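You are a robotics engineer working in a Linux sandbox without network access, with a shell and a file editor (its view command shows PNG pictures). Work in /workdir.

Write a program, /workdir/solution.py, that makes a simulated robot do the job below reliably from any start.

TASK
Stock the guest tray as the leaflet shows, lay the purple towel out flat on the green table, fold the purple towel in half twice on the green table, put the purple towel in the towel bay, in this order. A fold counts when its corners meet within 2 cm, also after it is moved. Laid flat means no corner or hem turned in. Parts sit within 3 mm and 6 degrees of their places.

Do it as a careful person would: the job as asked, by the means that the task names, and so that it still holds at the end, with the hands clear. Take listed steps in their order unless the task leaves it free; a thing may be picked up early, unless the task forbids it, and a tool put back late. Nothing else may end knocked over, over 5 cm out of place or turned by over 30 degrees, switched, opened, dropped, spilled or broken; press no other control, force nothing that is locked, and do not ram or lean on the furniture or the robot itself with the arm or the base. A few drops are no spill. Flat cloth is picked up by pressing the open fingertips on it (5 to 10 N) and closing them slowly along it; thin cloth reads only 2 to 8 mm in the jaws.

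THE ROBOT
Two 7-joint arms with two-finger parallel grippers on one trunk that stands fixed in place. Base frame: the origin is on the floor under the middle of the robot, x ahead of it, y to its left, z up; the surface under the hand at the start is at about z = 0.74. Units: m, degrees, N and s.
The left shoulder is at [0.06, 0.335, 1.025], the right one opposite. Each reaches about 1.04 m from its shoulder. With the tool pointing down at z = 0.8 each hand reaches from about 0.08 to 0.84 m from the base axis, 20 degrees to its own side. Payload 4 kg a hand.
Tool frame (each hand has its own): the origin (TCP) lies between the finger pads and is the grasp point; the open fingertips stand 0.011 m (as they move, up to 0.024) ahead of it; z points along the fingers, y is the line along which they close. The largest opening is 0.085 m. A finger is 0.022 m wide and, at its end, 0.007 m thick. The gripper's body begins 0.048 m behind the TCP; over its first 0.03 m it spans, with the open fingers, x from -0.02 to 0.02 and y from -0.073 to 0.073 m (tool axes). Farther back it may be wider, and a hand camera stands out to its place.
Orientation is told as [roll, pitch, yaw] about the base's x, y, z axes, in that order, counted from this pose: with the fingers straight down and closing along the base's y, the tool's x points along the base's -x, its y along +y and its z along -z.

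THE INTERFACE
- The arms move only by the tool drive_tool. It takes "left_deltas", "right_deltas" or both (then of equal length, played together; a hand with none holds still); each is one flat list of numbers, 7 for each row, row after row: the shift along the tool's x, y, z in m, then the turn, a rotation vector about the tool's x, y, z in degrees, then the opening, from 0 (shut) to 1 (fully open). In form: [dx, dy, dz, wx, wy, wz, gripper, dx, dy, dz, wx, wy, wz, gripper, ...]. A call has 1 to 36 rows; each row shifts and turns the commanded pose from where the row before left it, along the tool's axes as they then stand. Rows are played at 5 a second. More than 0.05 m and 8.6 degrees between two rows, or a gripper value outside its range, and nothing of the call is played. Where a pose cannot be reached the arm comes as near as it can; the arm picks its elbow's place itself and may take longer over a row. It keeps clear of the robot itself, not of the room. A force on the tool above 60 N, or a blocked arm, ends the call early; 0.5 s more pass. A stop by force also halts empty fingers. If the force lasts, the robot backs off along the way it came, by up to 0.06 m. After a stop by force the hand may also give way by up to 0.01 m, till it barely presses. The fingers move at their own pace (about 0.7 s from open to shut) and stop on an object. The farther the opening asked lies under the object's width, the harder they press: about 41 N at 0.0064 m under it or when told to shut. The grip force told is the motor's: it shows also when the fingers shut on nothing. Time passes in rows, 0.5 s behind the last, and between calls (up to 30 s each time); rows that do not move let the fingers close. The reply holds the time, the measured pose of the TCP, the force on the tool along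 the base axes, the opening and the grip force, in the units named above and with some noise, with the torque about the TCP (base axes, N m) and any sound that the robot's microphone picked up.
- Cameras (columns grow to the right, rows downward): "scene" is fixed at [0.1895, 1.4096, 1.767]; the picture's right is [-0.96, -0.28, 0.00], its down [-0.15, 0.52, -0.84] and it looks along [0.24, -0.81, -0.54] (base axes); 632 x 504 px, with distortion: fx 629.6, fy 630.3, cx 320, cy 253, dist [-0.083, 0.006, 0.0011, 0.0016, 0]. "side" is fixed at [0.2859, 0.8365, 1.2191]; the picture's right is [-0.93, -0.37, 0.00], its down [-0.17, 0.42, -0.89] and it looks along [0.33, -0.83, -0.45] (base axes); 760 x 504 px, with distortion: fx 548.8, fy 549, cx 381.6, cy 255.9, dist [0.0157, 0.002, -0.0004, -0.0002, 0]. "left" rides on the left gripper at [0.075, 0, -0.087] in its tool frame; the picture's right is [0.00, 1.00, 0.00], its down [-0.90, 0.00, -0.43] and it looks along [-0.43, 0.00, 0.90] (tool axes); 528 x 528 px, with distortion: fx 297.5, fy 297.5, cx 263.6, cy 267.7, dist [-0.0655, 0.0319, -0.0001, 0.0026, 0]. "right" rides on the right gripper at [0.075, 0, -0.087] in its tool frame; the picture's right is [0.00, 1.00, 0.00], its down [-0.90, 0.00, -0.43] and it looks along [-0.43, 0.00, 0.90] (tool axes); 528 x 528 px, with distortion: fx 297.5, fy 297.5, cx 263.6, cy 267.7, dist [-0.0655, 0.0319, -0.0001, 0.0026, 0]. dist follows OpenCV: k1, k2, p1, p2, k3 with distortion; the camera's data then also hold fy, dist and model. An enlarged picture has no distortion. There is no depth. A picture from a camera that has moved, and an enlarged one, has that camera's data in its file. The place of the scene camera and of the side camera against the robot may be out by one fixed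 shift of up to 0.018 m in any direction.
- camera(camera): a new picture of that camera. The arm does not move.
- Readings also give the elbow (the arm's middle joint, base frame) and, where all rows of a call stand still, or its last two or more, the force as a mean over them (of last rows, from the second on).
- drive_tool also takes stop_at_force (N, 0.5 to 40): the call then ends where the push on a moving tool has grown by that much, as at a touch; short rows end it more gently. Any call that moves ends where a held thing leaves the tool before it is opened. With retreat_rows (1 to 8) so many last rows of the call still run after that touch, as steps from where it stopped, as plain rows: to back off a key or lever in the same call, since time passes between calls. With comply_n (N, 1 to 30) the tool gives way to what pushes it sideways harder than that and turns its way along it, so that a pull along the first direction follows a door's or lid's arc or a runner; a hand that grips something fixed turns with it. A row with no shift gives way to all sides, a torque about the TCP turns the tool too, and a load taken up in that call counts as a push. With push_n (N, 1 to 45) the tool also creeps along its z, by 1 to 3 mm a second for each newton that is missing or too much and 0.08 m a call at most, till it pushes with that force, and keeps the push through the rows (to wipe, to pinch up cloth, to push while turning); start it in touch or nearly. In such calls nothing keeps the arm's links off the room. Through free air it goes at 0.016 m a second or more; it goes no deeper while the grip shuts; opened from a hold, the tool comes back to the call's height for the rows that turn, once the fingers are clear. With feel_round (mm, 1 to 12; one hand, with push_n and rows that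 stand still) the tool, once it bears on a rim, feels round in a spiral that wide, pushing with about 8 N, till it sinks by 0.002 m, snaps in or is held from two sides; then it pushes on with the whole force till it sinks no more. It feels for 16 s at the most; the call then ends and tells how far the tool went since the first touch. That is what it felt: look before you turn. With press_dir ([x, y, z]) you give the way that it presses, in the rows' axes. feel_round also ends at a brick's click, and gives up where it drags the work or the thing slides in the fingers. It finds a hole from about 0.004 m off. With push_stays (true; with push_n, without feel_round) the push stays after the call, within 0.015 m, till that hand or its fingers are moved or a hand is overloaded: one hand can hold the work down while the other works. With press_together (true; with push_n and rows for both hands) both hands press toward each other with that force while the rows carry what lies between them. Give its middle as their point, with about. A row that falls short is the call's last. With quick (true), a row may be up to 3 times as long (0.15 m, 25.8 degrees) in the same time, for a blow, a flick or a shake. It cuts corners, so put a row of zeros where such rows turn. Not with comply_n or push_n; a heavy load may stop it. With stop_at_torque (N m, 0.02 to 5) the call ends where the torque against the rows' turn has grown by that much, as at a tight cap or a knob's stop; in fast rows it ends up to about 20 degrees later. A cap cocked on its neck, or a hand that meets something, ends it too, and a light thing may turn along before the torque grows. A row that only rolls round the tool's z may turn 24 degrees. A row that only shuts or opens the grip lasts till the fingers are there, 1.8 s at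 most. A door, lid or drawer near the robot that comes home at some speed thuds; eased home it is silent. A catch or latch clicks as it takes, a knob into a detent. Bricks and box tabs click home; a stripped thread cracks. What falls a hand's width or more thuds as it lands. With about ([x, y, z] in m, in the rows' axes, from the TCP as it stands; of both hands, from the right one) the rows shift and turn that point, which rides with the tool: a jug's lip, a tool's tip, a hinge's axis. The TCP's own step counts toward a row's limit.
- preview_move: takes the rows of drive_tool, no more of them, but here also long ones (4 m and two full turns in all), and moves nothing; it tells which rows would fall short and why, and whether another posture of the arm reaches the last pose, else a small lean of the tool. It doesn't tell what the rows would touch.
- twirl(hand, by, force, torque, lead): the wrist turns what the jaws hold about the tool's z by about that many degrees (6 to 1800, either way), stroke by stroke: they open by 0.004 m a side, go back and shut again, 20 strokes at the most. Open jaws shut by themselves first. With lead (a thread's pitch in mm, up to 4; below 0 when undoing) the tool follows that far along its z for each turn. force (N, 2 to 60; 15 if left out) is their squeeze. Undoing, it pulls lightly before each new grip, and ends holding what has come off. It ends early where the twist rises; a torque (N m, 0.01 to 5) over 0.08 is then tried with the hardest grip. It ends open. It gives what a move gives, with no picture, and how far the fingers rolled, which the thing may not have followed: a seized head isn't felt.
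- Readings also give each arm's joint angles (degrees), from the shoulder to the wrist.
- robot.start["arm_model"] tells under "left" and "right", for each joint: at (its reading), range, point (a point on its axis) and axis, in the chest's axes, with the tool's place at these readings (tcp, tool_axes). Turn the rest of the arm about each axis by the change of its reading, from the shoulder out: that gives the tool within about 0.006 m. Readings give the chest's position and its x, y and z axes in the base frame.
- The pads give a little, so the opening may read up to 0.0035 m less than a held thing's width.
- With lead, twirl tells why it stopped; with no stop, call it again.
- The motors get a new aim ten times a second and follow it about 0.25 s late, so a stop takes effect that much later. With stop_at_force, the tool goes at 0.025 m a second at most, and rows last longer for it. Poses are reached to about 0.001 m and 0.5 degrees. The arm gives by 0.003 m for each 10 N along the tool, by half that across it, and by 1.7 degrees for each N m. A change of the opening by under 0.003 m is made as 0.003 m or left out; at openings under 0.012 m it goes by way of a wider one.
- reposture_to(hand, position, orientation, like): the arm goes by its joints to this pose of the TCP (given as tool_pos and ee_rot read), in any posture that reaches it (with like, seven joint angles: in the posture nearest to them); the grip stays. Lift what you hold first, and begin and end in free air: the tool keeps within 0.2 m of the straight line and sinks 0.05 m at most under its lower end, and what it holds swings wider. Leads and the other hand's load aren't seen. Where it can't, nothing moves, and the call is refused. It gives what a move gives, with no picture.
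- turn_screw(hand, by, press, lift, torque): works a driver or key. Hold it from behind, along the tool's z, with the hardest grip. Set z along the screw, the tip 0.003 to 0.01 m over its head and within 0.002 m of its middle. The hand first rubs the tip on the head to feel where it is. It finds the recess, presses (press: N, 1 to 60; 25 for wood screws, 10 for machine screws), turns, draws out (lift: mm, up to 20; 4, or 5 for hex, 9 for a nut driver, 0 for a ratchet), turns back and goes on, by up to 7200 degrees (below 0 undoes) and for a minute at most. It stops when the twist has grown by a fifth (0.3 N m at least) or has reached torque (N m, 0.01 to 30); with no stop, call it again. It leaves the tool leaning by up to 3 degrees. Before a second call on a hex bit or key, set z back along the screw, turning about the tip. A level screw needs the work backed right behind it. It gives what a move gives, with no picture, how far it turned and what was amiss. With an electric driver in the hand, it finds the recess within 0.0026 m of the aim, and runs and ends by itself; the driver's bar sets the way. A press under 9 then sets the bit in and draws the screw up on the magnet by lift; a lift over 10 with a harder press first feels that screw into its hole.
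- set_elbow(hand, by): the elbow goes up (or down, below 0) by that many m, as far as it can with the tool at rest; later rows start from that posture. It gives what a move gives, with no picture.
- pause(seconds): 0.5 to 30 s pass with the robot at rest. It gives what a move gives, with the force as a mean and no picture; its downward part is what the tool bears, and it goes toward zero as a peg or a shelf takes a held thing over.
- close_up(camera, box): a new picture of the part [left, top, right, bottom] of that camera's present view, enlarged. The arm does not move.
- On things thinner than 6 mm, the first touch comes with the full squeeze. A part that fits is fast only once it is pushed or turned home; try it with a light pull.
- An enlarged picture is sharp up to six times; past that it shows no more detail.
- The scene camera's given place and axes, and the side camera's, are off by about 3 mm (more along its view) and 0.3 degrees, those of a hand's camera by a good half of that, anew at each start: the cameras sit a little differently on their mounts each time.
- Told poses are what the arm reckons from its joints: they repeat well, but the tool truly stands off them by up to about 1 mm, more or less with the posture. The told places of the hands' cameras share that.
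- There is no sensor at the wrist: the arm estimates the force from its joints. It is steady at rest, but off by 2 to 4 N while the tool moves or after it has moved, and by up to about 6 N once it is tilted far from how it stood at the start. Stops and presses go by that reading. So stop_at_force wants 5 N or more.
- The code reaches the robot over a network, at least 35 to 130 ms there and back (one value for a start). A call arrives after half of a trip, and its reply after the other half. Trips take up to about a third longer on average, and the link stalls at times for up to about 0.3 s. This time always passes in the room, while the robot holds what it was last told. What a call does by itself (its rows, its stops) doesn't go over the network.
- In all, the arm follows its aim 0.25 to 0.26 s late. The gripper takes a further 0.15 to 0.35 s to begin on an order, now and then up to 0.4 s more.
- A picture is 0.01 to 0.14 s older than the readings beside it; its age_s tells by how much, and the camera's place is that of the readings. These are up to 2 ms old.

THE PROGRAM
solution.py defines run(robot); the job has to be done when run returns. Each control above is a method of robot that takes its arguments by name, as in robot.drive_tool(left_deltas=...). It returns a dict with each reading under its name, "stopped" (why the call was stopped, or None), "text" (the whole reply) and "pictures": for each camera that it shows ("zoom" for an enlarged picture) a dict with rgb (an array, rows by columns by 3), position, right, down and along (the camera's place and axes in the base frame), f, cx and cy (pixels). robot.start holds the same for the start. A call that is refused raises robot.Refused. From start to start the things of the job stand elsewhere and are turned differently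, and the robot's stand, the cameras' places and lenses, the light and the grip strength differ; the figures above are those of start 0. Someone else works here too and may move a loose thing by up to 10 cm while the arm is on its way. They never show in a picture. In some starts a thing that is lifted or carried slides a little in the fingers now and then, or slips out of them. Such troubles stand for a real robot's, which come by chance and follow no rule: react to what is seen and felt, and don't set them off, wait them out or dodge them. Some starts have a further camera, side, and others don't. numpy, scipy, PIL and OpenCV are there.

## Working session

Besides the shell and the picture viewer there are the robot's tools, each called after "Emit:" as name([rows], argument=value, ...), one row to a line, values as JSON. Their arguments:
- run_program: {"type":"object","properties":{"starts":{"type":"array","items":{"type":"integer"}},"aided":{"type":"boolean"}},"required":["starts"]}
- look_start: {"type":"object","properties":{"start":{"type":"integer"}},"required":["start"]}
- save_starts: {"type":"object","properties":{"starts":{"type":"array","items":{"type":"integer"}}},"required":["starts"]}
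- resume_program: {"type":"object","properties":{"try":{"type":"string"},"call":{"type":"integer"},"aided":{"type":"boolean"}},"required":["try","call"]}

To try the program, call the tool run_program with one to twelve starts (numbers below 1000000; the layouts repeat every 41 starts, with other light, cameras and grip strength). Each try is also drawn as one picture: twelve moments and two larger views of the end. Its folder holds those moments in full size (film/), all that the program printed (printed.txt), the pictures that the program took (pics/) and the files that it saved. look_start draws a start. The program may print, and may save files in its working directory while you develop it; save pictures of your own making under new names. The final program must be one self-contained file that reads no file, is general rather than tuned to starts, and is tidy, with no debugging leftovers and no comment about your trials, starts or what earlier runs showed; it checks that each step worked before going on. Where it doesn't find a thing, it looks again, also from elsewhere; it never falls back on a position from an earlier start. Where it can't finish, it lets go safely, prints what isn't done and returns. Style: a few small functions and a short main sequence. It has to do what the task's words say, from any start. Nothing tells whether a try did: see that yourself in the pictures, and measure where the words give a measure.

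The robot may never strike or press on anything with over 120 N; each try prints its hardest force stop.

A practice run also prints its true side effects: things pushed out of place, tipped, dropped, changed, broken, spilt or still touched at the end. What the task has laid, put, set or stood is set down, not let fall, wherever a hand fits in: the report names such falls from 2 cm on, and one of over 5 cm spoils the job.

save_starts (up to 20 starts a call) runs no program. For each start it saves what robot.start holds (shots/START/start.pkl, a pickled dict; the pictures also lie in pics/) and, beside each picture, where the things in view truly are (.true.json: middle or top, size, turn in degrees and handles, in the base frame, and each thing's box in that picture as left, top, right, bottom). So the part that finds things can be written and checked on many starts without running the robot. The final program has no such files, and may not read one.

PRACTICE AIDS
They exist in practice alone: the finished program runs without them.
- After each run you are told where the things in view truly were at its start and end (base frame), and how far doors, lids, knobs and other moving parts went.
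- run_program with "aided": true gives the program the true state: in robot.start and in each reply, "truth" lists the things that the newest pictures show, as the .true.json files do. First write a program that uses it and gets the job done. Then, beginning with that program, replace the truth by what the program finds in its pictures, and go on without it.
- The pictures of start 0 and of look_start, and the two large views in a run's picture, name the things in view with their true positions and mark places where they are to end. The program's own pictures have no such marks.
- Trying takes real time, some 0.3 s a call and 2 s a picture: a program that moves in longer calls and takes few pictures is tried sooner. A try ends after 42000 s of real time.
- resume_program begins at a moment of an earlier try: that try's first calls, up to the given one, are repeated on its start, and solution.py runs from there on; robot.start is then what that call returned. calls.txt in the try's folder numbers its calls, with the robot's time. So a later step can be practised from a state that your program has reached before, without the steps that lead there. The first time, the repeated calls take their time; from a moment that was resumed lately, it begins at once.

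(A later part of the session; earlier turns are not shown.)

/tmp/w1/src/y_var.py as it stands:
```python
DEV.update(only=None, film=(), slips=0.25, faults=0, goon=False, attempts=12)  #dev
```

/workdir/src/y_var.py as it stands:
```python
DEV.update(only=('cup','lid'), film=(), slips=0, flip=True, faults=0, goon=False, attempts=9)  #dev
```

```bash
cd /workdir && echo "DEV.update(only=None, film=(), slips=0, flip=False, faults=0, goon=False, attempts=12)  #dev" > src/y_var.py && cp -r src src_044 && ./build.sh && cat src/a_geometry.py src/b_motion.py src/c_shapes.py
```

```text
2025 solution.py
"""Stock the guest tray, then flatten, fold and stow the towel.

The left hand fetches each part to a free spot of the table, and the right hand seats it in the
tray. Everything is located by fitting shape models to the pictures of the hand cameras.
Units are metres, degrees and newtons; poses are 4 x 4 matrices in the base frame.
"""
import copy
import itertools
from contextlib import suppress
from dataclasses import dataclass, replace
from functools import cached_property, lru_cache
from operator import itemgetter

import cv2
import numpy as np
from scipy import ndimage
from scipy.spatial.transform import Rotation

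X, Y, Z = np.eye(3)
TABLE = 0.74
JAWS = 0.085
DOWN = np.diag([-1.0, 1.0, -1.0])


class Trouble(Exception):
    """A step did not work out; the scene has to be looked at again."""


# ---------------------------------------------------------------- geometry

def unit(v):
    return v / np.maximum(np.linalg.norm(v, axis=-1, keepdims=True), 1e-12)


def flat(v):
    return np.asarray(v, float) * (1, 1, 0)


def distance(a, b):
    return float(np.linalg.norm(np.asarray(a) - b))


def heading(v):
    return np.degrees(np.arctan2(v[1], v[0]))


def nearest_turn(angle, to):
    """The same direction as this angle, within half a turn of another."""
    return to + (angle - to + 180) % 360 - 180


def angle_between(a, b):
    return np.degrees(np.arccos(np.clip(unit(a) @ unit(b), -1, 1)))


def turn(axis, degrees=1.0):
    return Rotation.from_rotvec(np.asarray(axis, float) * degrees, degrees=True).as_matrix()


def rotvec(rotation):
    return Rotation.from_matrix(rotation).as_rotvec(degrees=True)


def pose(position=(0, 0, 0), rotation=np.eye(3)):
    result = np.eye(4)
    result[:3, :3], result[:3, 3] = rotation, position
    return result


def place(frame, points):
    return np.asarray(points) @ frame[:3, :3].T + frame[:3, 3]


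def moved(frame, shift):
    return pose(shift) @ frame


def inverse(frame):
    return np.linalg.inv(frame)


def swing(start, end):
    """The shortest rotation, as a vector in degrees, that takes one direction to another."""
    return unit(np.cross(start, end)) * angle_between(start, end)


def tilt_of(frame):
    return angle_between(frame[:3, 2], Z)


def lies(frame):
    return abs(frame[2, 2]) < 0.5


def levelled(rotation):
    """The nearest rotation that has one of its axes upright."""
    axis = rotation[:, abs(rotation[2]).argmax()]
    return turn(swing(axis, Z * np.sign(axis[2]))) @ rotation


def tool_pose(position, yaw, lean=(0, 0, 0)):
    return pose(position, turn(lean) @ turn(Z, yaw) @ DOWN)


def yaw_and_lean(tool):
    lean = swing(-Z, tool[:3, 2])
    return heading(turn(lean).T @ tool[:3, :3] @ -X), lean


# ---------------------------------------------------------------- moving the arms

UPPER_ARM, FOREARM, WRIST_TO_TOOL = 0.421, 0.314, 0.3095


def tip_ahead(width):
    """How far the fingertips stand ahead of the tool point at this opening."""
    return 0.024 - 0.013 * (width / JAWS) ** 2


class Hand:
    """One arm: the pose that it was last sent to, and the rows that wait to be played."""

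    def __init__(self, arms, name, side):
        self.arms, self.name, self.side = arms, name, side
        self.shoulder = np.array([0.06, 0.335 * side, 1.025])
        self.opening = min(self.reading('width'), JAWS)
        self.load = self.held = None  # the part in the jaws, and its pose in the tool's frame
        self.resume()

    @property
    def other(self):
        return self.arms.hands[self.side > 0]

    def reading(self, what):
        return self.arms.latest[f'{self.name}_{what}']

    def measured(self):
        rotation = Rotation.from_euler('xyz', self.reading('ee_rot'), degrees=True).as_matrix()
        return pose(self.reading('tool_pos'), rotation @ DOWN)

    def holds(self):
        return self.reading('grip_force') > 5 and self.reading('width') > self.opening + 0.001

    def resume(self):
        """Carry on from where the arm really is."""
        self.rows, self.aim = [], self.measured()
        self.yaw = self.unwound(self.aim, self.reading('joint angles')[6])

    def wrist_and_elbow(self, tool):
        """Where they are from the shoulder at this pose, with the elbow up."""
        arm = tool[:3, 3] - WRIST_TO_TOOL * tool[:3, 2] - self.shoulder
        along = min((arm @ arm + UPPER_ARM ** 2 - FOREARM ** 2) / (2 * np.linalg.norm(arm)), UPPER_ARM)
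        return arm, unit(arm) * along + unit(Z - unit(arm) * unit(arm)[2]) * np.sqrt(UPPER_ARM ** 2 - along ** 2)

    def posture(self, tool):
        """Bearing, span, wrist bend, forearm roll and wrist winding at this pose, with the elbow up."""
        arm, elbow = self.wrist_and_elbow(tool)
        hinge = np.cross(tool[:3, 2], arm - elbow) @ tool[:3, :3]
        winding = nearest_turn(self.side * (90 - heading(hinge)), 15)
        roll = angle_between(tool[:3, :3] @ hinge, np.cross(arm, Z))
        return heading(arm), np.linalg.norm(arm), angle_between(arm - elbow, tool[:3, 2]), roll, winding

    def unwound(self, tool, winding=15):
        """The yaw of a pose, counted so that the wrist is wound about this much there."""
        bearing, *_, exact = self.posture(tool)
        return nearest_turn(yaw_and_lean(tool)[0], bearing + 180 - self.side * nearest_turn(exact, winding))

    def reaches(self, tool):
        _, span, bend, roll, winding = self.posture(tool)
        return 0.275 < span < 0.72 and 18 < bend < 110 and roll < 85 and -158 < winding < 178

    def path(self, start, yaw, goal, stride, rows=1):
        """Evenly spaced poses from start (at this unwound yaw) to goal, and the yaw at the end."""
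        end = self.unwound(goal)
        if abs(nearest_turn(end, yaw) - yaw) < 5:
            end = nearest_turn(end, yaw)
        lean, last_lean = yaw_and_lean(start)[1], yaw_and_lean(goal)[1]
        turning = np.hypot(end - yaw, distance(lean, last_lean)) * 1.06
        count = int(max(rows, np.ceil(distance(start[:3, 3], goal[:3, 3]) / stride), np.ceil(turning / 8)))
        return [tool_pose(start[:3, 3] + (goal[:3, 3] - start[:3, 3]) * t, yaw + (end - yaw) * t,
                          lean + (last_lean - lean) * t) for t in np.arange(1, count + 1) / count], end

    def step(self, goal, opening=None):
        """Queue one row."""
        change = inverse(self.aim) @ goal
        self.opening = self.opening if opening is None else float(np.clip(opening, 0, JAWS))
        self.rows.append([*change[:3, 3], *rotvec(change[:3, :3]), self.opening / JAWS])
        self.aim = goal

    def go(self, goal, opening=None, stride=0.045, rows=1):
        """Queue a straight move."""
        poses, self.yaw = self.path(self.aim, self.yaw, goal, stride, rows)
        for each in poses:
            self.step(each, opening)
        return self

    def shift(self, by, opening=None, stride=0.045):
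        return self.go(moved(self.aim, by), opening, stride)

    def grip(self, opening):
        self.step(self.aim, opening)
        self.play()

    def reposture(self, tool):
        """Go to a pose by the joints, ending with the elbow up."""
        bearing, _, bend, _, winding = self.posture(tool)
        angles = Rotation.from_matrix(tool[:3, :3] @ DOWN).as_euler('xyz', degrees=True)
        self.arms.call('reposture_to', hand=self.name, position=tool[:3, 3].tolist(), orientation=angles.tolist(),
                       like=[-float(bearing), 20, 0, 80, 0, float(bend), float(winding)])
        self.resume()

    def play(self, **options):
        return self.arms.play(**options)

    def arrive(self):
        """Run the queued rows, and raise the elbow again if it has sunk on the way."""
        self.play()
        sunk = self.shoulder[2] + self.wrist_and_elbow(self.aim)[1][2] - self.reading('elbow')[2]
        if sunk > 0.035:
            note('elbow', self.name, round(sunk, 3), self.reading('joint angles'))  #dev
            with suppress(Trouble):
                self.arms.call('set_elbow', hand=self.name, by=float(sunk))
            self.resume()
            note('   ->', self.reading('joint angles'))  #dev


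class Arms:
    """Plays the queued rows of both hands together and keeps the newest readings."""

    def __init__(self, robot):
        self.robot, self.latest = robot, robot.start
        self.left, self.right = self.hands = Hand(self, 'left', 1), Hand(self, 'right', -1)

    def call(self, control, **arguments):
        try:
            reply = getattr(self.robot, control)(**arguments)
        except self.robot.Refused as refusal:
            for hand in self.hands:
                hand.resume()
            raise Trouble(f'{control} was refused: {refusal}') from refusal
        self.latest = reply if 'left_tool_pos' in reply else self.latest
        return reply

    def play(self, **options):
        """Run the queued rows. With options the tool may feel its way; tells why it stopped."""
        inject(self, options)  #dev
        movers = [hand for hand in self.hands if hand.rows]
        stopped = None
        while not stopped and any(hand.rows for hand in movers):
            count = min(36, max(len(hand.rows) for hand in movers))
            deltas = {}
            for hand in movers:
                rows = (hand.rows + [[0] * 6 + [hand.opening / JAWS]] * count)[:count]
                deltas[f'{hand.name}_deltas'] = [float(value) for row in rows for value in row]
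                hand.rows = hand.rows[count:]
            stopped = self.call('drive_tool', **deltas, **options)['stopped']
        for hand in movers:
            error = inverse(hand.aim) @ hand.measured()
            if not options and (np.linalg.norm(error[:3, 3]) > 0.012 or np.linalg.norm(rotvec(error[:3, :3])) > 5):
                stopped = stopped or f'the {hand.name} hand fell short'
            hand.resume()
        if stopped and 'force on the tool changed' not in stopped and 'feel_round' not in options: note('stopped:', stopped, [l for l in self.latest['text'].split('\n') if 'reach' in l])  #dev
        if stopped and not options:
            raise Trouble(stopped)
        return stopped


# ---------------------------------------------------------------- shapes (sizes given in mm)

def loop(length, width, corner, height, at=(0, 0)):
    """The outline of a level rectangle with rounded corners."""
    points = []
    for quarter, (sx, sy) in enumerate([(1, 1), (-1, 1), (-1, -1), (1, -1)]):
        for angle in np.radians(90 * quarter + np.linspace(0, 90, 2 + int(min(corner, 10)))):
            points.append([at[0] + sx * (length / 2 - corner) + corner * np.cos(angle),
                           at[1] + sy * (width / 2 - corner) + corner * np.sin(angle), height])
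    return np.array(points) / 1000


def ring(diameter, height, at=(0, 0)):
    return loop(diameter, diameter, diameter / 2, height, at)


def prism(length, width, corner, bottom, top, at=(0, 0)):
    return np.vstack([loop(length, width, corner, bottom, at), loop(length, width, corner, top, at)])


def lathed(*profile):
    return np.vstack([ring(diameter, height) for diameter, height in profile])


@dataclass(eq=False)
class Shape:
    """Convex solids, rims that are darker inside, and a colour range (hue, saturation, value)."""
    solids: list
    rims: list
    colour: tuple
    symmetry: int  # the turn after which it looks the same; 0 if round
    blocks: list = None  # what the hand must avoid, if not the solids
    label: str = None  # how white a bottle's lettering is (0 to 9), every 5 degrees across its -y side
    topple: float = 90  # its tilt when it has fallen over

    @cached_property
    def points(self):
        return np.vstack(self.solids)

    @cached_property
    def size(self):
        return np.ptp(self.points, axis=0)

    @cached_property
    def middle(self):
        return Z * (self.points[:, 2].min() + self.size[2] / 2)

    @property
    def sides(self):
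        """The attitudes in which it lies when it has fallen over."""
        return [turn(Y, self.topple)] + [turn(X, 90)] * bool(self.symmetry)

    def lit(self, attitude):
        """The same shape, allowed to look brighter if it is tipped over, with its sides to the light."""
        return self if attitude[2, 2] > 0.7 else replace(self, colour=(*self.colour[:2], (self.colour[2][0], 1.5)))

    def bare(self, above=0):
        """The same shape in any colour, and only as much of it as stands above a height."""
        return replace(self, solids=[np.maximum(solid, (-1, -1, above)) for solid in self.solids], colour=ANY_COLOUR)


ANY_COLOUR = ((0, 360), (0, 1), (0, 9))


def bottle(colour, label):
    return Shape([lathed((28, 0), (30, 1), (30, 65), (20, 71.5)), lathed((20, 71.5), (20, 86))], [], colour, 0, label=label)


CUP = Shape([lathed((55, 0), (56, 1), (56, 74.3), (54.6, 75))], [ring(50, 75)], ((125, 175), (0.18, 0.6), (0.08, 0.62)), 0)
LID = Shape([lathed((46, 0), (48, 6)), lathed((58, 6), (58, 9), (16, 13)), lathed((15, 13), (15, 26), (13, 28))], [],
            ((110, 190), (0.02, 0.32), (0.5, 1.5)), 0, topple=142)
BOX = Shape([np.vstack([prism(24, 18, 1, 0.7, 159.3), prism(22.6, 16.6, 0.5, 0, 160)]), prism(23.4, 17.4, 0.5, 159.6, 159.7)], [],
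            ((37, 85), (0.14, 0.52), (0.23, 1.3)), 180)
DISH = Shape([np.vstack([loop(65, 41, 1.5, 0), loop(71.4, 47.4, 4.7, 1.3), prism(74, 50, 6, 4.5, 18)])], [loop(68.6, 44.6, 3, 18)],
             ((0, 360), (0, 0.15), (0.55, 1.5)), 180)
SOAP = Shape([np.vstack([prism(62, 38, 5, 3, 21), prism(56, 32, 2, 0, 24)])], [], ((38, 75), (0.42, 1), (0.45, 1.5)), 180)
BLUE_BOTTLE = bottle(((178, 225), (0.25, 1), (0.25, 1.3)), '028999999699999996999999950')
PINK_BOTTLE = bottle(((320, 375), (0.14, 0.8), (0.25, 1.3)), '015545854245665652577564110')
LEAFLET = Shape([np.vstack([loop(420, 193, 0, 0), loop(420, 2, 0, 265, (0, 70))])], [], ((0, 360), (0, 0.16), (0.5, 1.5)), 360,
                [prism(420, 193 - 0.63 * low, 0, low, low + 26.5, (0, 0.315 * low)) for low in np.arange(10) * 26.5])
PADS = Shape([prism(21.8, 37.5, 4.9, 42.6, 49.05)[:, [0, 2, 1]] * (1, side, 1) + (0.0004, 0, -0.008) for side in (1, -1)],
             [], ANY_COLOUR, 360)

TRAY_TOP = 26
CUP_HOLE, DISH_RECESS, BAY = (-62, 135), (-58, 66), (0, -70)
BOX_SLOTS, BOTTLE_HOLES = [(12, 142), (72, 142)], [(14, 66), (76, 66)]
TRAY = Shape([prism(210, 350, 0.5, 0, TRAY_TOP)],
             [ring(57.6, TRAY_TOP, CUP_HOLE), loop(75.6, 51.6, 0, TRAY_TOP, DISH_RECESS), loop(198, 198, 0, TRAY_TOP, BAY)]
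             + [loop(25.6, 19.6, 0, TRAY_TOP, at) for at in BOX_SLOTS]
             + [ring(31.5, TRAY_TOP, at) for at in BOTTLE_HOLES], ((15, 44), (0.33, 0.85), (0.15, 1.1)), 360,
             [prism(210, 350, 0, 0, 5)] + [prism(*size, 0, 0, TRAY_TOP, at) for size, at in [
                 ((210, 146), (0, 102)), ((210, 6), (0, -172)), ((6, 350), (102, 0)), ((6, 350), (-102, 0))]])
BOARD = Shape([prism(200, 300, 0, 0, 7)], [], ((0, 360), (0, 0.3), (0.14, 0.52)), 180)
HOLDER = Shape([prism(36, 30, 0, 0, 20)], [], None, 180)
TOWEL_COLOUR = ((235, 300), (0.12, 1), (0.08, 1.2))
TABLE_COLOUR = ((120, 168), (0.12, 0.32), (0.45, 1.05))


def hand_blocks(width):
    """Boxes (low corner, high corner) in the tool frame that hold the gripper at this opening."""
    inner, tip = width * 500, tip_ahead(width) * 1000
    finger = [((-8, inner, tip - 8), (8, inner + 7, tip)),
              ((-11, inner, tip - 38), (11, inner + 7, tip - 3)),
              ((-8, inner, tip - 38), (8, inner + 13, tip - 8)),
              ((-18, max(inner - 1, 0), tip - 60), (18, inner + 31, tip - 38)),
              ((-20, 0, -100), (20, 64 + inner / 4.5, -48))]
    mirrored = [((a[0], -b[1], a[2]), (b[0], -a[1], b[2])) for a, b in finger]
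    behind = [((-55, -38, -125), (38, 38, -80)), ((38, -24, -122), (102, 24, -82)),
              ((-47, -47, -300), (47, 47, -125)), ((47, -45, -170), (82, 45, -138))]
    return np.array(finger + mirrored + behind) / 1000
```

```bash
cd /workdir && cat src/d_vision.py
```

```text
# ---------------------------------------------------------------- pictures

CAMERA_MOUNT, CAMERA_AXIS = np.array([0.075, 0, -0.087]), np.array([-0.43, 0, 0.9])
FAINT_EDGE = 0.005
SURE, LIKELY = 0.74, 0.42  # match scores
by_score = itemgetter(0)
CELL = 0.004
GRID = np.array([[(x, y, TABLE) for y in np.arange(-0.92, 0.8, CELL)] for x in np.arange(0.16, 1.08, CELL)])


class View:
    """An undistorted picture from a hand camera, with a mask of where the gripper is not."""

    def __init__(self, picture, tool, width, mount, balance=1):
        lens = np.array([[picture['f'], 0, picture['cx']], [0, picture.get('fy', picture['f']), picture['cy']], [0, 0, 1]])
        self.rgb = cv2.undistort(np.float32(picture['rgb'][..., :3] / 255 * balance), lens, np.array(picture.get('dist', [0.0] * 5)))
        self.position = place(tool, mount)
        self.matrix = lens @ np.array([picture['right'], picture['down'], picture['along']])
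        self.free = np.ones(self.rgb.shape[:2], np.uint8)
        for block in hand_blocks(width)[:10]:
            corners = np.array(list(itertools.product(*block.T)))
            self.fill(self.free, place(tool, corners), 0)
        self.free = cv2.erode(self.free, np.ones((5, 5), np.uint8), borderValue=0)

    def depth(self, points):
        return (points - self.position) @ self.matrix[2]

    def project(self, points):
        scaled = (points - self.position) @ self.matrix.T
        return scaled[..., :2] / np.maximum(scaled[..., 2:], 0.004)

    def pixels_per_metre(self, point):
        return np.linalg.norm(np.cross(self.matrix[0], self.matrix[2])) / max(self.depth(point), 0.05)

    def on_level(self, pixels, height):
        """Where the rays through these pixels meet a level plane."""
        rays = np.insert(np.asarray(pixels, float), 2, 1, axis=-1) @ np.linalg.inv(self.matrix).T
        return self.position + rays * (height - self.position[2]) / np.minimum(rays[..., 2:], -1e-3)

    def fill(self, image, points, value):
        cv2.fillConvexPoly(image, cv2.convexHull(np.int32(np.round(self.project(points)))), value)

    def sees(self, points):
        return sample(self.free, self.project(points), cv2.INTER_NEAREST) > 0

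    def without(self, things):
        """The same view with the outlines of these things masked out."""
        view = copy.copy(self)
        view.free = self.free.copy()
        for thing in things:
            for solid in thing.shape.solids:
                grown = solid + 0.002 * unit(solid - solid.mean(0))
                self.fill(view.free, place(thing.frame, grown), 0)
        view.edges = self.edges * view.free
        return view

    def table_colour(self):
        pixels = np.argwhere(self.free[::6, ::6])[:, ::-1] * 6
        x, y, _ = self.on_level(pixels, TABLE).T
        colours = self.rgb[pixels[:, 1], pixels[:, 0]][(x > 0.3) & (x < 0.85) & (abs(y) < 0.65)]
        greenness = np.log(colours[:, 1] / (np.maximum(colours[:, 0], colours[:, 2]) + 0.02) + 0.02)
        return np.median(colours[greenness > np.percentile(greenness, 65)], axis=0)

    def coloured(self, colour):
        """The mask of the pixels within a colour range."""
        (low, high), saturation, value = colour
        hue, s, v = np.moveaxis(self.hsv, -1, 0)
        return np.float32(((hue - low) % 360 <= high - low) & (s >= saturation[0]) & (s <= saturation[1])
                          & (v >= value[0]) & (v <= value[1])) * self.free

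    @cached_property
    def hsv(self):
        return cv2.cvtColor(cv2.GaussianBlur(self.rgb, (0, 0), 1.0), cv2.COLOR_RGB2HSV)

    @cached_property
    def tones(self):
        """Brightness and two colour differences; the colours weigh more, as shadows lack them."""
        mix = np.float32([[0.33, 0.34, 0.33], [1.5, -1.5, 0], [0.75, 0.75, -1.5]])
        return cv2.GaussianBlur(np.sqrt(self.rgb + 0.02) @ mix.T, (0, 0), 0.7)

    @cached_property
    def edges(self):
        """How much each pixel looks like an edge, for eight directions of its normal."""
        across, down = (cv2.Sobel(self.tones, cv2.CV_32F, *order, scale=1 / 8) for order in ((1, 0), (0, 1)))
        total = (across ** 2 + down ** 2).sum(-1)
        maps = []
        for angle in np.float32(np.arange(8) * np.pi / 8):
            power = ((across * np.cos(angle) + down * np.sin(angle)) ** 2).sum(-1)
            maps.append(cv2.GaussianBlur((power / (total + FAINT_EDGE ** 2)) ** 2, (0, 0), 0.8) * self.free)
        return np.array(maps)


def sample(image, pixels, method=cv2.INTER_LINEAR):
    grid = np.float32(pixels).reshape(-1, pixels.shape[-2] if pixels.ndim > 2 else 1, 2)
    return cv2.remap(image, grid, None, method).reshape(pixels.shape[:-1] + image.shape[2:])


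def on_grid(image, points):
    """The values of a map of the table under these points."""
    return sample(np.float32(image), (points - GRID[0, 0])[..., 1::-1] / CELL)


def away_from(point):
    """How far each cell of the table is from the vertical through a point."""
    return np.linalg.norm(flat(GRID - point), axis=-1)


def along_loop(view, corners):
    """Points on a closed line, evenly spaced in and around the picture, and its outward normals there."""
    sides = np.roll(corners, -1, axis=0) - corners
    pieces = 1 + int(abs(sides).max() / 0.02)
    corners = np.vstack([*(corners[:, None] + sides[:, None] * np.arange(pieces)[:, None] / pieces), corners[0]])
    pixels = view.project(corners)
    near = np.clip(pixels, -150, np.array(view.free.shape[::-1]) + 150)
    run = np.concatenate([[0], np.cumsum(np.linalg.norm(np.diff(near, axis=0), axis=1) + 1e-6)])
    count = int(np.clip(run[-1] / 3, 8, 200))
    side, part = np.divmod(np.interp((np.arange(count) + 0.5) * run[-1] / count, run, np.arange(len(run))), 1)
    side, sense = np.int32(side), np.sign(cv2.contourArea(np.float32(pixels), True))
    return corners[side] + part[:, None] * np.diff(corners, axis=0)[side], unit(np.diff(pixels, axis=0)[side, ::-1] * (sense, -sense))


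def outline(shape, frame, view):
    """The edges of a shape in a view: points, picture normals and whether each lies on a rim."""
    found, covers = [], []
    for solid in sorted((place(frame, solid) for solid in shape.solids), key=lambda s: distance(s.mean(0), view.position)):
        pixels = np.float32(view.project(solid))
        hull = cv2.convexHull(pixels, returnPoints=False)[:, 0]
        points, normals = along_loop(view, solid[hull])
        shown = np.array([all(cv2.pointPolygonTest(cover, tuple(pixel), True) < -1 for cover in covers)
                          for pixel in view.project(points)])
        found.append((points[shown], normals[shown], np.zeros(shown.sum(), bool)))
        covers.append(pixels[hull])
    if unit(view.position - place(frame, 2 * shape.middle)) @ frame[:3, 2] > 0.15:
        for rim in shape.rims:
            points, normals = along_loop(view, place(frame, rim))
            found.append((points, normals, np.ones(len(points), bool)))
    return [np.concatenate(column) for column in zip(*found)]


def nearest_edges(view, pixels, normals, on_rim, reach):
    """How far along each normal the picture's edge lies, in pixels, and how clear it is (0 to 1)."""
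    steps = np.arange(-reach - 1, reach + 1.1, 0.5)
    lines = pixels[:, None] + normals[:, None] * steps[:, None]
    sideways = normals[:, None, ::-1] * (1, -1)
    profile = sum(sample(view.tones, lines + sideways * side) for side in (-1, 0, 1)) / 3
    slope = profile[:, 2:] - profile[:, :-2]
    strength = np.where(on_rim[:, None], np.maximum(slope[..., 0], 0), np.linalg.norm(slope, axis=-1))
    before, here, after, steps = strength[:, :-2], strength[:, 1:-1], strength[:, 2:], steps[2:-2]
    clarity = here / (here + 3 * FAINT_EDGE) * (here >= before) * (here > after)
    best = np.arange(len(pixels)), np.argmax(clarity * np.exp(-0.5 * (steps / reach) ** 2), axis=1)
    bend = np.minimum(before + after - 2 * here, -1e-9)[best]
    return steps[best[1]] + np.clip(0.25 * (before - after)[best] / bend, -0.25, 0.25), clarity[best] ** 2


def refine(shape, frame, views, slack, axes=np.eye(3)):
    """Fit a shape's edges to the pictures. Slack: how far it may shift (mm) and turn on each axis."""
    scaled = np.kron(np.eye(2), axes) / np.concatenate([np.array(slack[:3]) / 1000, np.radians(slack[3:])])
    stiffness, change = scaled @ scaled.T, np.zeros(6)
    for reach in (4, 3, 3, 2, 2, 1.5, 1.5):
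        middle = place(frame, shape.middle)
        system, pull = stiffness, -stiffness @ change
        for view in views:
            points, normals, on_rim = outline(shape, frame, view)
            pixels = view.project(points)
            offsets, weights = nearest_edges(view, pixels, normals, on_rim, reach)
            weights *= view.sees(points) / (1 + (2.5 * offsets / reach) ** 2) ** 2
            gain = (normals @ view.matrix[:2] - (normals * pixels).sum(1)[:, None] * view.matrix[2]) / view.depth(points)[:, None]
            gain = np.hstack([gain, np.cross(points - middle, gain)])
            system, pull = system + gain.T @ (gain * weights[:, None]), pull + gain.T @ (offsets * weights)
        step = np.linalg.solve(system, pull)
        change += step
        frame = pose(middle + step[:3], turn(np.degrees(step[3:]))) @ pose(-middle) @ frame
    return frame


def likeness(shape, frame, layers, shifts):
    """How well the pictures show the shape's edges and colour (0 to 1), for each shift of it."""
    edge, tint, weight = 0, 0, np.full(len(shifts), 1e-9)
    middle = place(frame, shape.middle)
    for view, edges, colour in layers:
        if view.depth(middle) < 0.03:
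            continue
        points, normals, on_rim = outline(shape, frame, view)
        enough = min(0.6, 100 / len(points))
        stride = 1 + len(points) // 110 if len(shifts) > 1 else 1
        points, normals, on_rim = points[::stride], normals[::stride], on_rim[::stride]
        pixels = np.clip(np.round(view.project(points + shifts[:, None])), 0, np.array(colour.shape[::-1]) - 1)
        columns, rows = np.moveaxis(np.int32(pixels), -1, 0)
        directions = np.int32(np.round(np.arctan2(normals[:, 1], normals[:, 0]) / np.pi * 8)) % 8
        seen = view.free[rows, columns].mean(1)
        trust = seen ** 2 / view.depth(middle)
        edge = edge + trust * edges[directions, rows, columns].mean(1) / np.maximum(seen, enough)
        inner = view.project((points + 0.35 * (middle - points))[::2] + shifts[:, None])
        filled = sample(colour, inner).mean(1) / np.maximum(sample(view.free, inner).mean(1), 0.05)
        tint, weight = tint + trust * np.minimum(filled / 0.6, 1), weight + trust
    return edge * (0.2 + 0.8 * tint / weight) / weight


def sweep(shape, guesses, views, radius, pitch, shun=()):
    """Slide each guess over a level grid; (score, pose) for the best place of each, best first."""
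    steps = np.arange(-round(radius / pitch), round(radius / pitch) + 1) * pitch
    shifts = np.array([(x, y, 0) for x in steps for y in steps])
    layers = []
    for view in views:
        blur = np.ones((1 + 2 * int(0.6 * pitch * view.pixels_per_metre(guesses[0][:3, 3])),) * 2, np.uint8)
        layers.append((view, np.array([cv2.dilate(edges, blur) for edges in view.edges]), view.coloured(shape.colour)))
    found = []
    for guess in guesses:
        scores = likeness(shape, guess, layers, shifts)
        for other in shun:
            scores[np.linalg.norm(place(guess, shape.middle) + shifts - other, axis=1) < 0.022] = 0
        found.append((scores.max(), moved(guess, shifts[scores.argmax()])))
    return sorted(found, key=by_score, reverse=True)


def rocked(shape, frame, turns):
    """The pose turned about the shape's middle by each of these rotation vectors."""
    middle = place(frame, shape.middle)
    return [pose(middle, turn(by)) @ pose(-middle) @ frame for by in turns]


def match(shape, guesses, views, radius, slack, shun=(), axes=np.eye(3)):
    """The score and pose of the best fit within a radius of one of the guesses."""
    coarse = min(shape.size.max() / 30, radius / 3)
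    fine = min(coarse / 2.3, 2.5 / max(view.pixels_per_metre(guesses[0][:3, 3]) for view in views))
    rough = [frame for _, frame in sweep(shape, guesses, views, radius, coarse, shun)[:4]]
    if min(slack[3:5]) > 5:
        rough += rocked(shape, rough[0], [turn(Z, yaw) @ X * tilt for tilt in (8, 16) for yaw in range(0, 360, 45)])
    close = [frame for _, frame in sweep(shape, rough, views, 1.9 * coarse, fine, shun)[:4]]
    fitted = [refine(shape, frame, views, slack, axes) for frame in close]
    return sweep(shape, fitted, views, 0, 1e-4, shun)[0]


def contrast(view, frame, points, plain, normals):
    """How much whiter points on a part are than plain ones near them, and how squarely the view faces them."""
    whiteness = np.log(view.rgb.min(-1) + 0.05)
    points, plain = place(frame, points), place(frame, plain)
    facing = (unit(view.position - points) * (normals @ frame[:3, :3].T)).sum(-1) * view.sees(points) * view.sees(plain)
    return (sample(whiteness, view.project(points)) - sample(whiteness, view.project(plain))).mean(0), facing.mean(0)


def label_misfit(shape, foot, view):
    """How badly the view fits a standing bottle's lettering, for each degree of yaw. A label out of sight fits fairly."""
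    angles = np.arange(360)
    normals = np.array([turn(Z, angle) @ -Y for angle in angles])
    band = 0.015 * normals + Z * np.arange(0.042, 0.0505, 0.001)[:, None, None]
    ink, facing = contrast(view, pose(foot), band, band * (1, 1, 0.5) + 0.032 * Z, normals)
    lettering = np.interp(angles - angles[:, None], range(-65, 66, 5), np.array(list(shape.label), int) / 30, period=360)
    return (lettering - np.clip(ink, 0, 0.4)) ** 2 @ np.maximum(unit(facing) - 0.02, 0) ** 2 + 2e-5 * lettering @ unit(facing)


def by_print(frame, views):
    """A toothbrush box's pose, turned end for end if its dark characters are not on its upper half."""
    normals = np.array([Y, -Y])
    marks = np.array([(x, 0, z) for x in (-0.006, -0.004, 0.004, 0.006) for z in np.arange(0.105, 0.14, 0.002)])[:, None] + 0.009 * normals
    seen = [contrast(view, frame, marks, marks * (1, 1, -1) + 0.16 * Z, normals) for view in views]
    lighter = sum(ink @ np.maximum(facing - 0.1, 0) for ink, facing in seen)
    return frame @ pose(0.16 * Z, turn(Y, 180)) if lighter > 0 else frame


def overhead(views, images, points):
    """The mean of some picture-sized images at these points, over the views that show them."""
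    total = sum(sample(image, view.project(points)) for view, image in zip(views, images))
    return total / np.maximum(sum(view.sees(points) * 1.0 for view in views), 1)


def candidates(shape, views, height, zone):
    """Points at this height where the shape's colour goes with edges that cross each other, likeliest first."""
    points, spread = flat(GRID) + Z * height, shape.size.max() / CELL / 2.7
    density = seen = 0
    for view in views:
        evidence = cv2.blur(np.dstack(view.edges), (5, 5)) * view.coloured(shape.colour)[..., None]
        by_direction = cv2.GaussianBlur(sample(evidence, view.project(points)) * zone[..., None], (0, 0), spread)
        density += np.minimum(by_direction[..., :4], by_direction[..., 4:]).sum(-1)
        seen += cv2.GaussianBlur(np.float32(view.sees(points)), (0, 0), spread)
    density /= np.maximum(seen, 1)
    peaks = (density == ndimage.maximum_filter(density, int(1.5 * spread))) & (density > 0.04 * density.max())
    return points[peaks][np.argsort(-density[peaks])]


def resting(shape, rotation, point, floor):
    """The pose in which the shape, so turned, lies on a floor with its middle over a point."""
    frame = pose(flat(point), rotation) @ pose(-shape.middle)
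    return moved(frame, Z * (floor - place(frame, shape.points)[:, 2].min()))


def best_of(matches):
    """The first match that is beyond doubt, or else the best one."""
    best = 0, None
    for score, frame in matches:
        best = (score, frame) if score > best[0] else best
        if score > SURE:
            break
    return best


def search(shape, views, zone, tip, floor, slack, tries, shun=()):
    """Matches for a shape that rests on a floor within a zone, tipped by a given rotation."""
    shape, size = shape.lit(tip), shape.size.max()
    upright = abs(tip[2, 2]) > 0.99
    yaws = np.arange(0, (shape.symmetry or 1) if upright else 360, 7.5 if size > 0.1 else 15)
    height = place(resting(shape, tip, Z, floor), shape.middle)[2]
    for point in candidates(shape, views, height, zone)[:tries]:
        near = [view for view in views if view.sees(point + flat(shape.points)).any()]
        guesses = [resting(shape, turn(Z, yaw) @ tip, point, floor) for yaw in yaws]
        yield match(shape, guesses, near, min(0.6 * size, 0.03 + 0.35 * size), slack, shun) if near else (0, None)


def camera_mount(shots):
    """Where a hand camera really sits on its hand, from how it shows the open fingertips."""
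    picture, tool, _ = shots[-1]
    brightest = np.max([shot[0]['rgb'] for shot in shots], axis=0)
    view = View({**picture, 'rgb': np.clip(brightest, 85, 150)}, tool, JAWS, CAMERA_MOUNT)
    view.free[:] = 1
    guesses = [moved(tool, Z * height) for height in np.arange(-0.005, 0.0051, 0.001)]
    fitted = refine(PADS, sweep(PADS, guesses, [view], 0.006, 0.0004)[0][1], [view], (3, 3, 3, 0.05, 0.05, 0.05))
    return CAMERA_MOUNT - place(inverse(tool), fitted[:3, 3])
```

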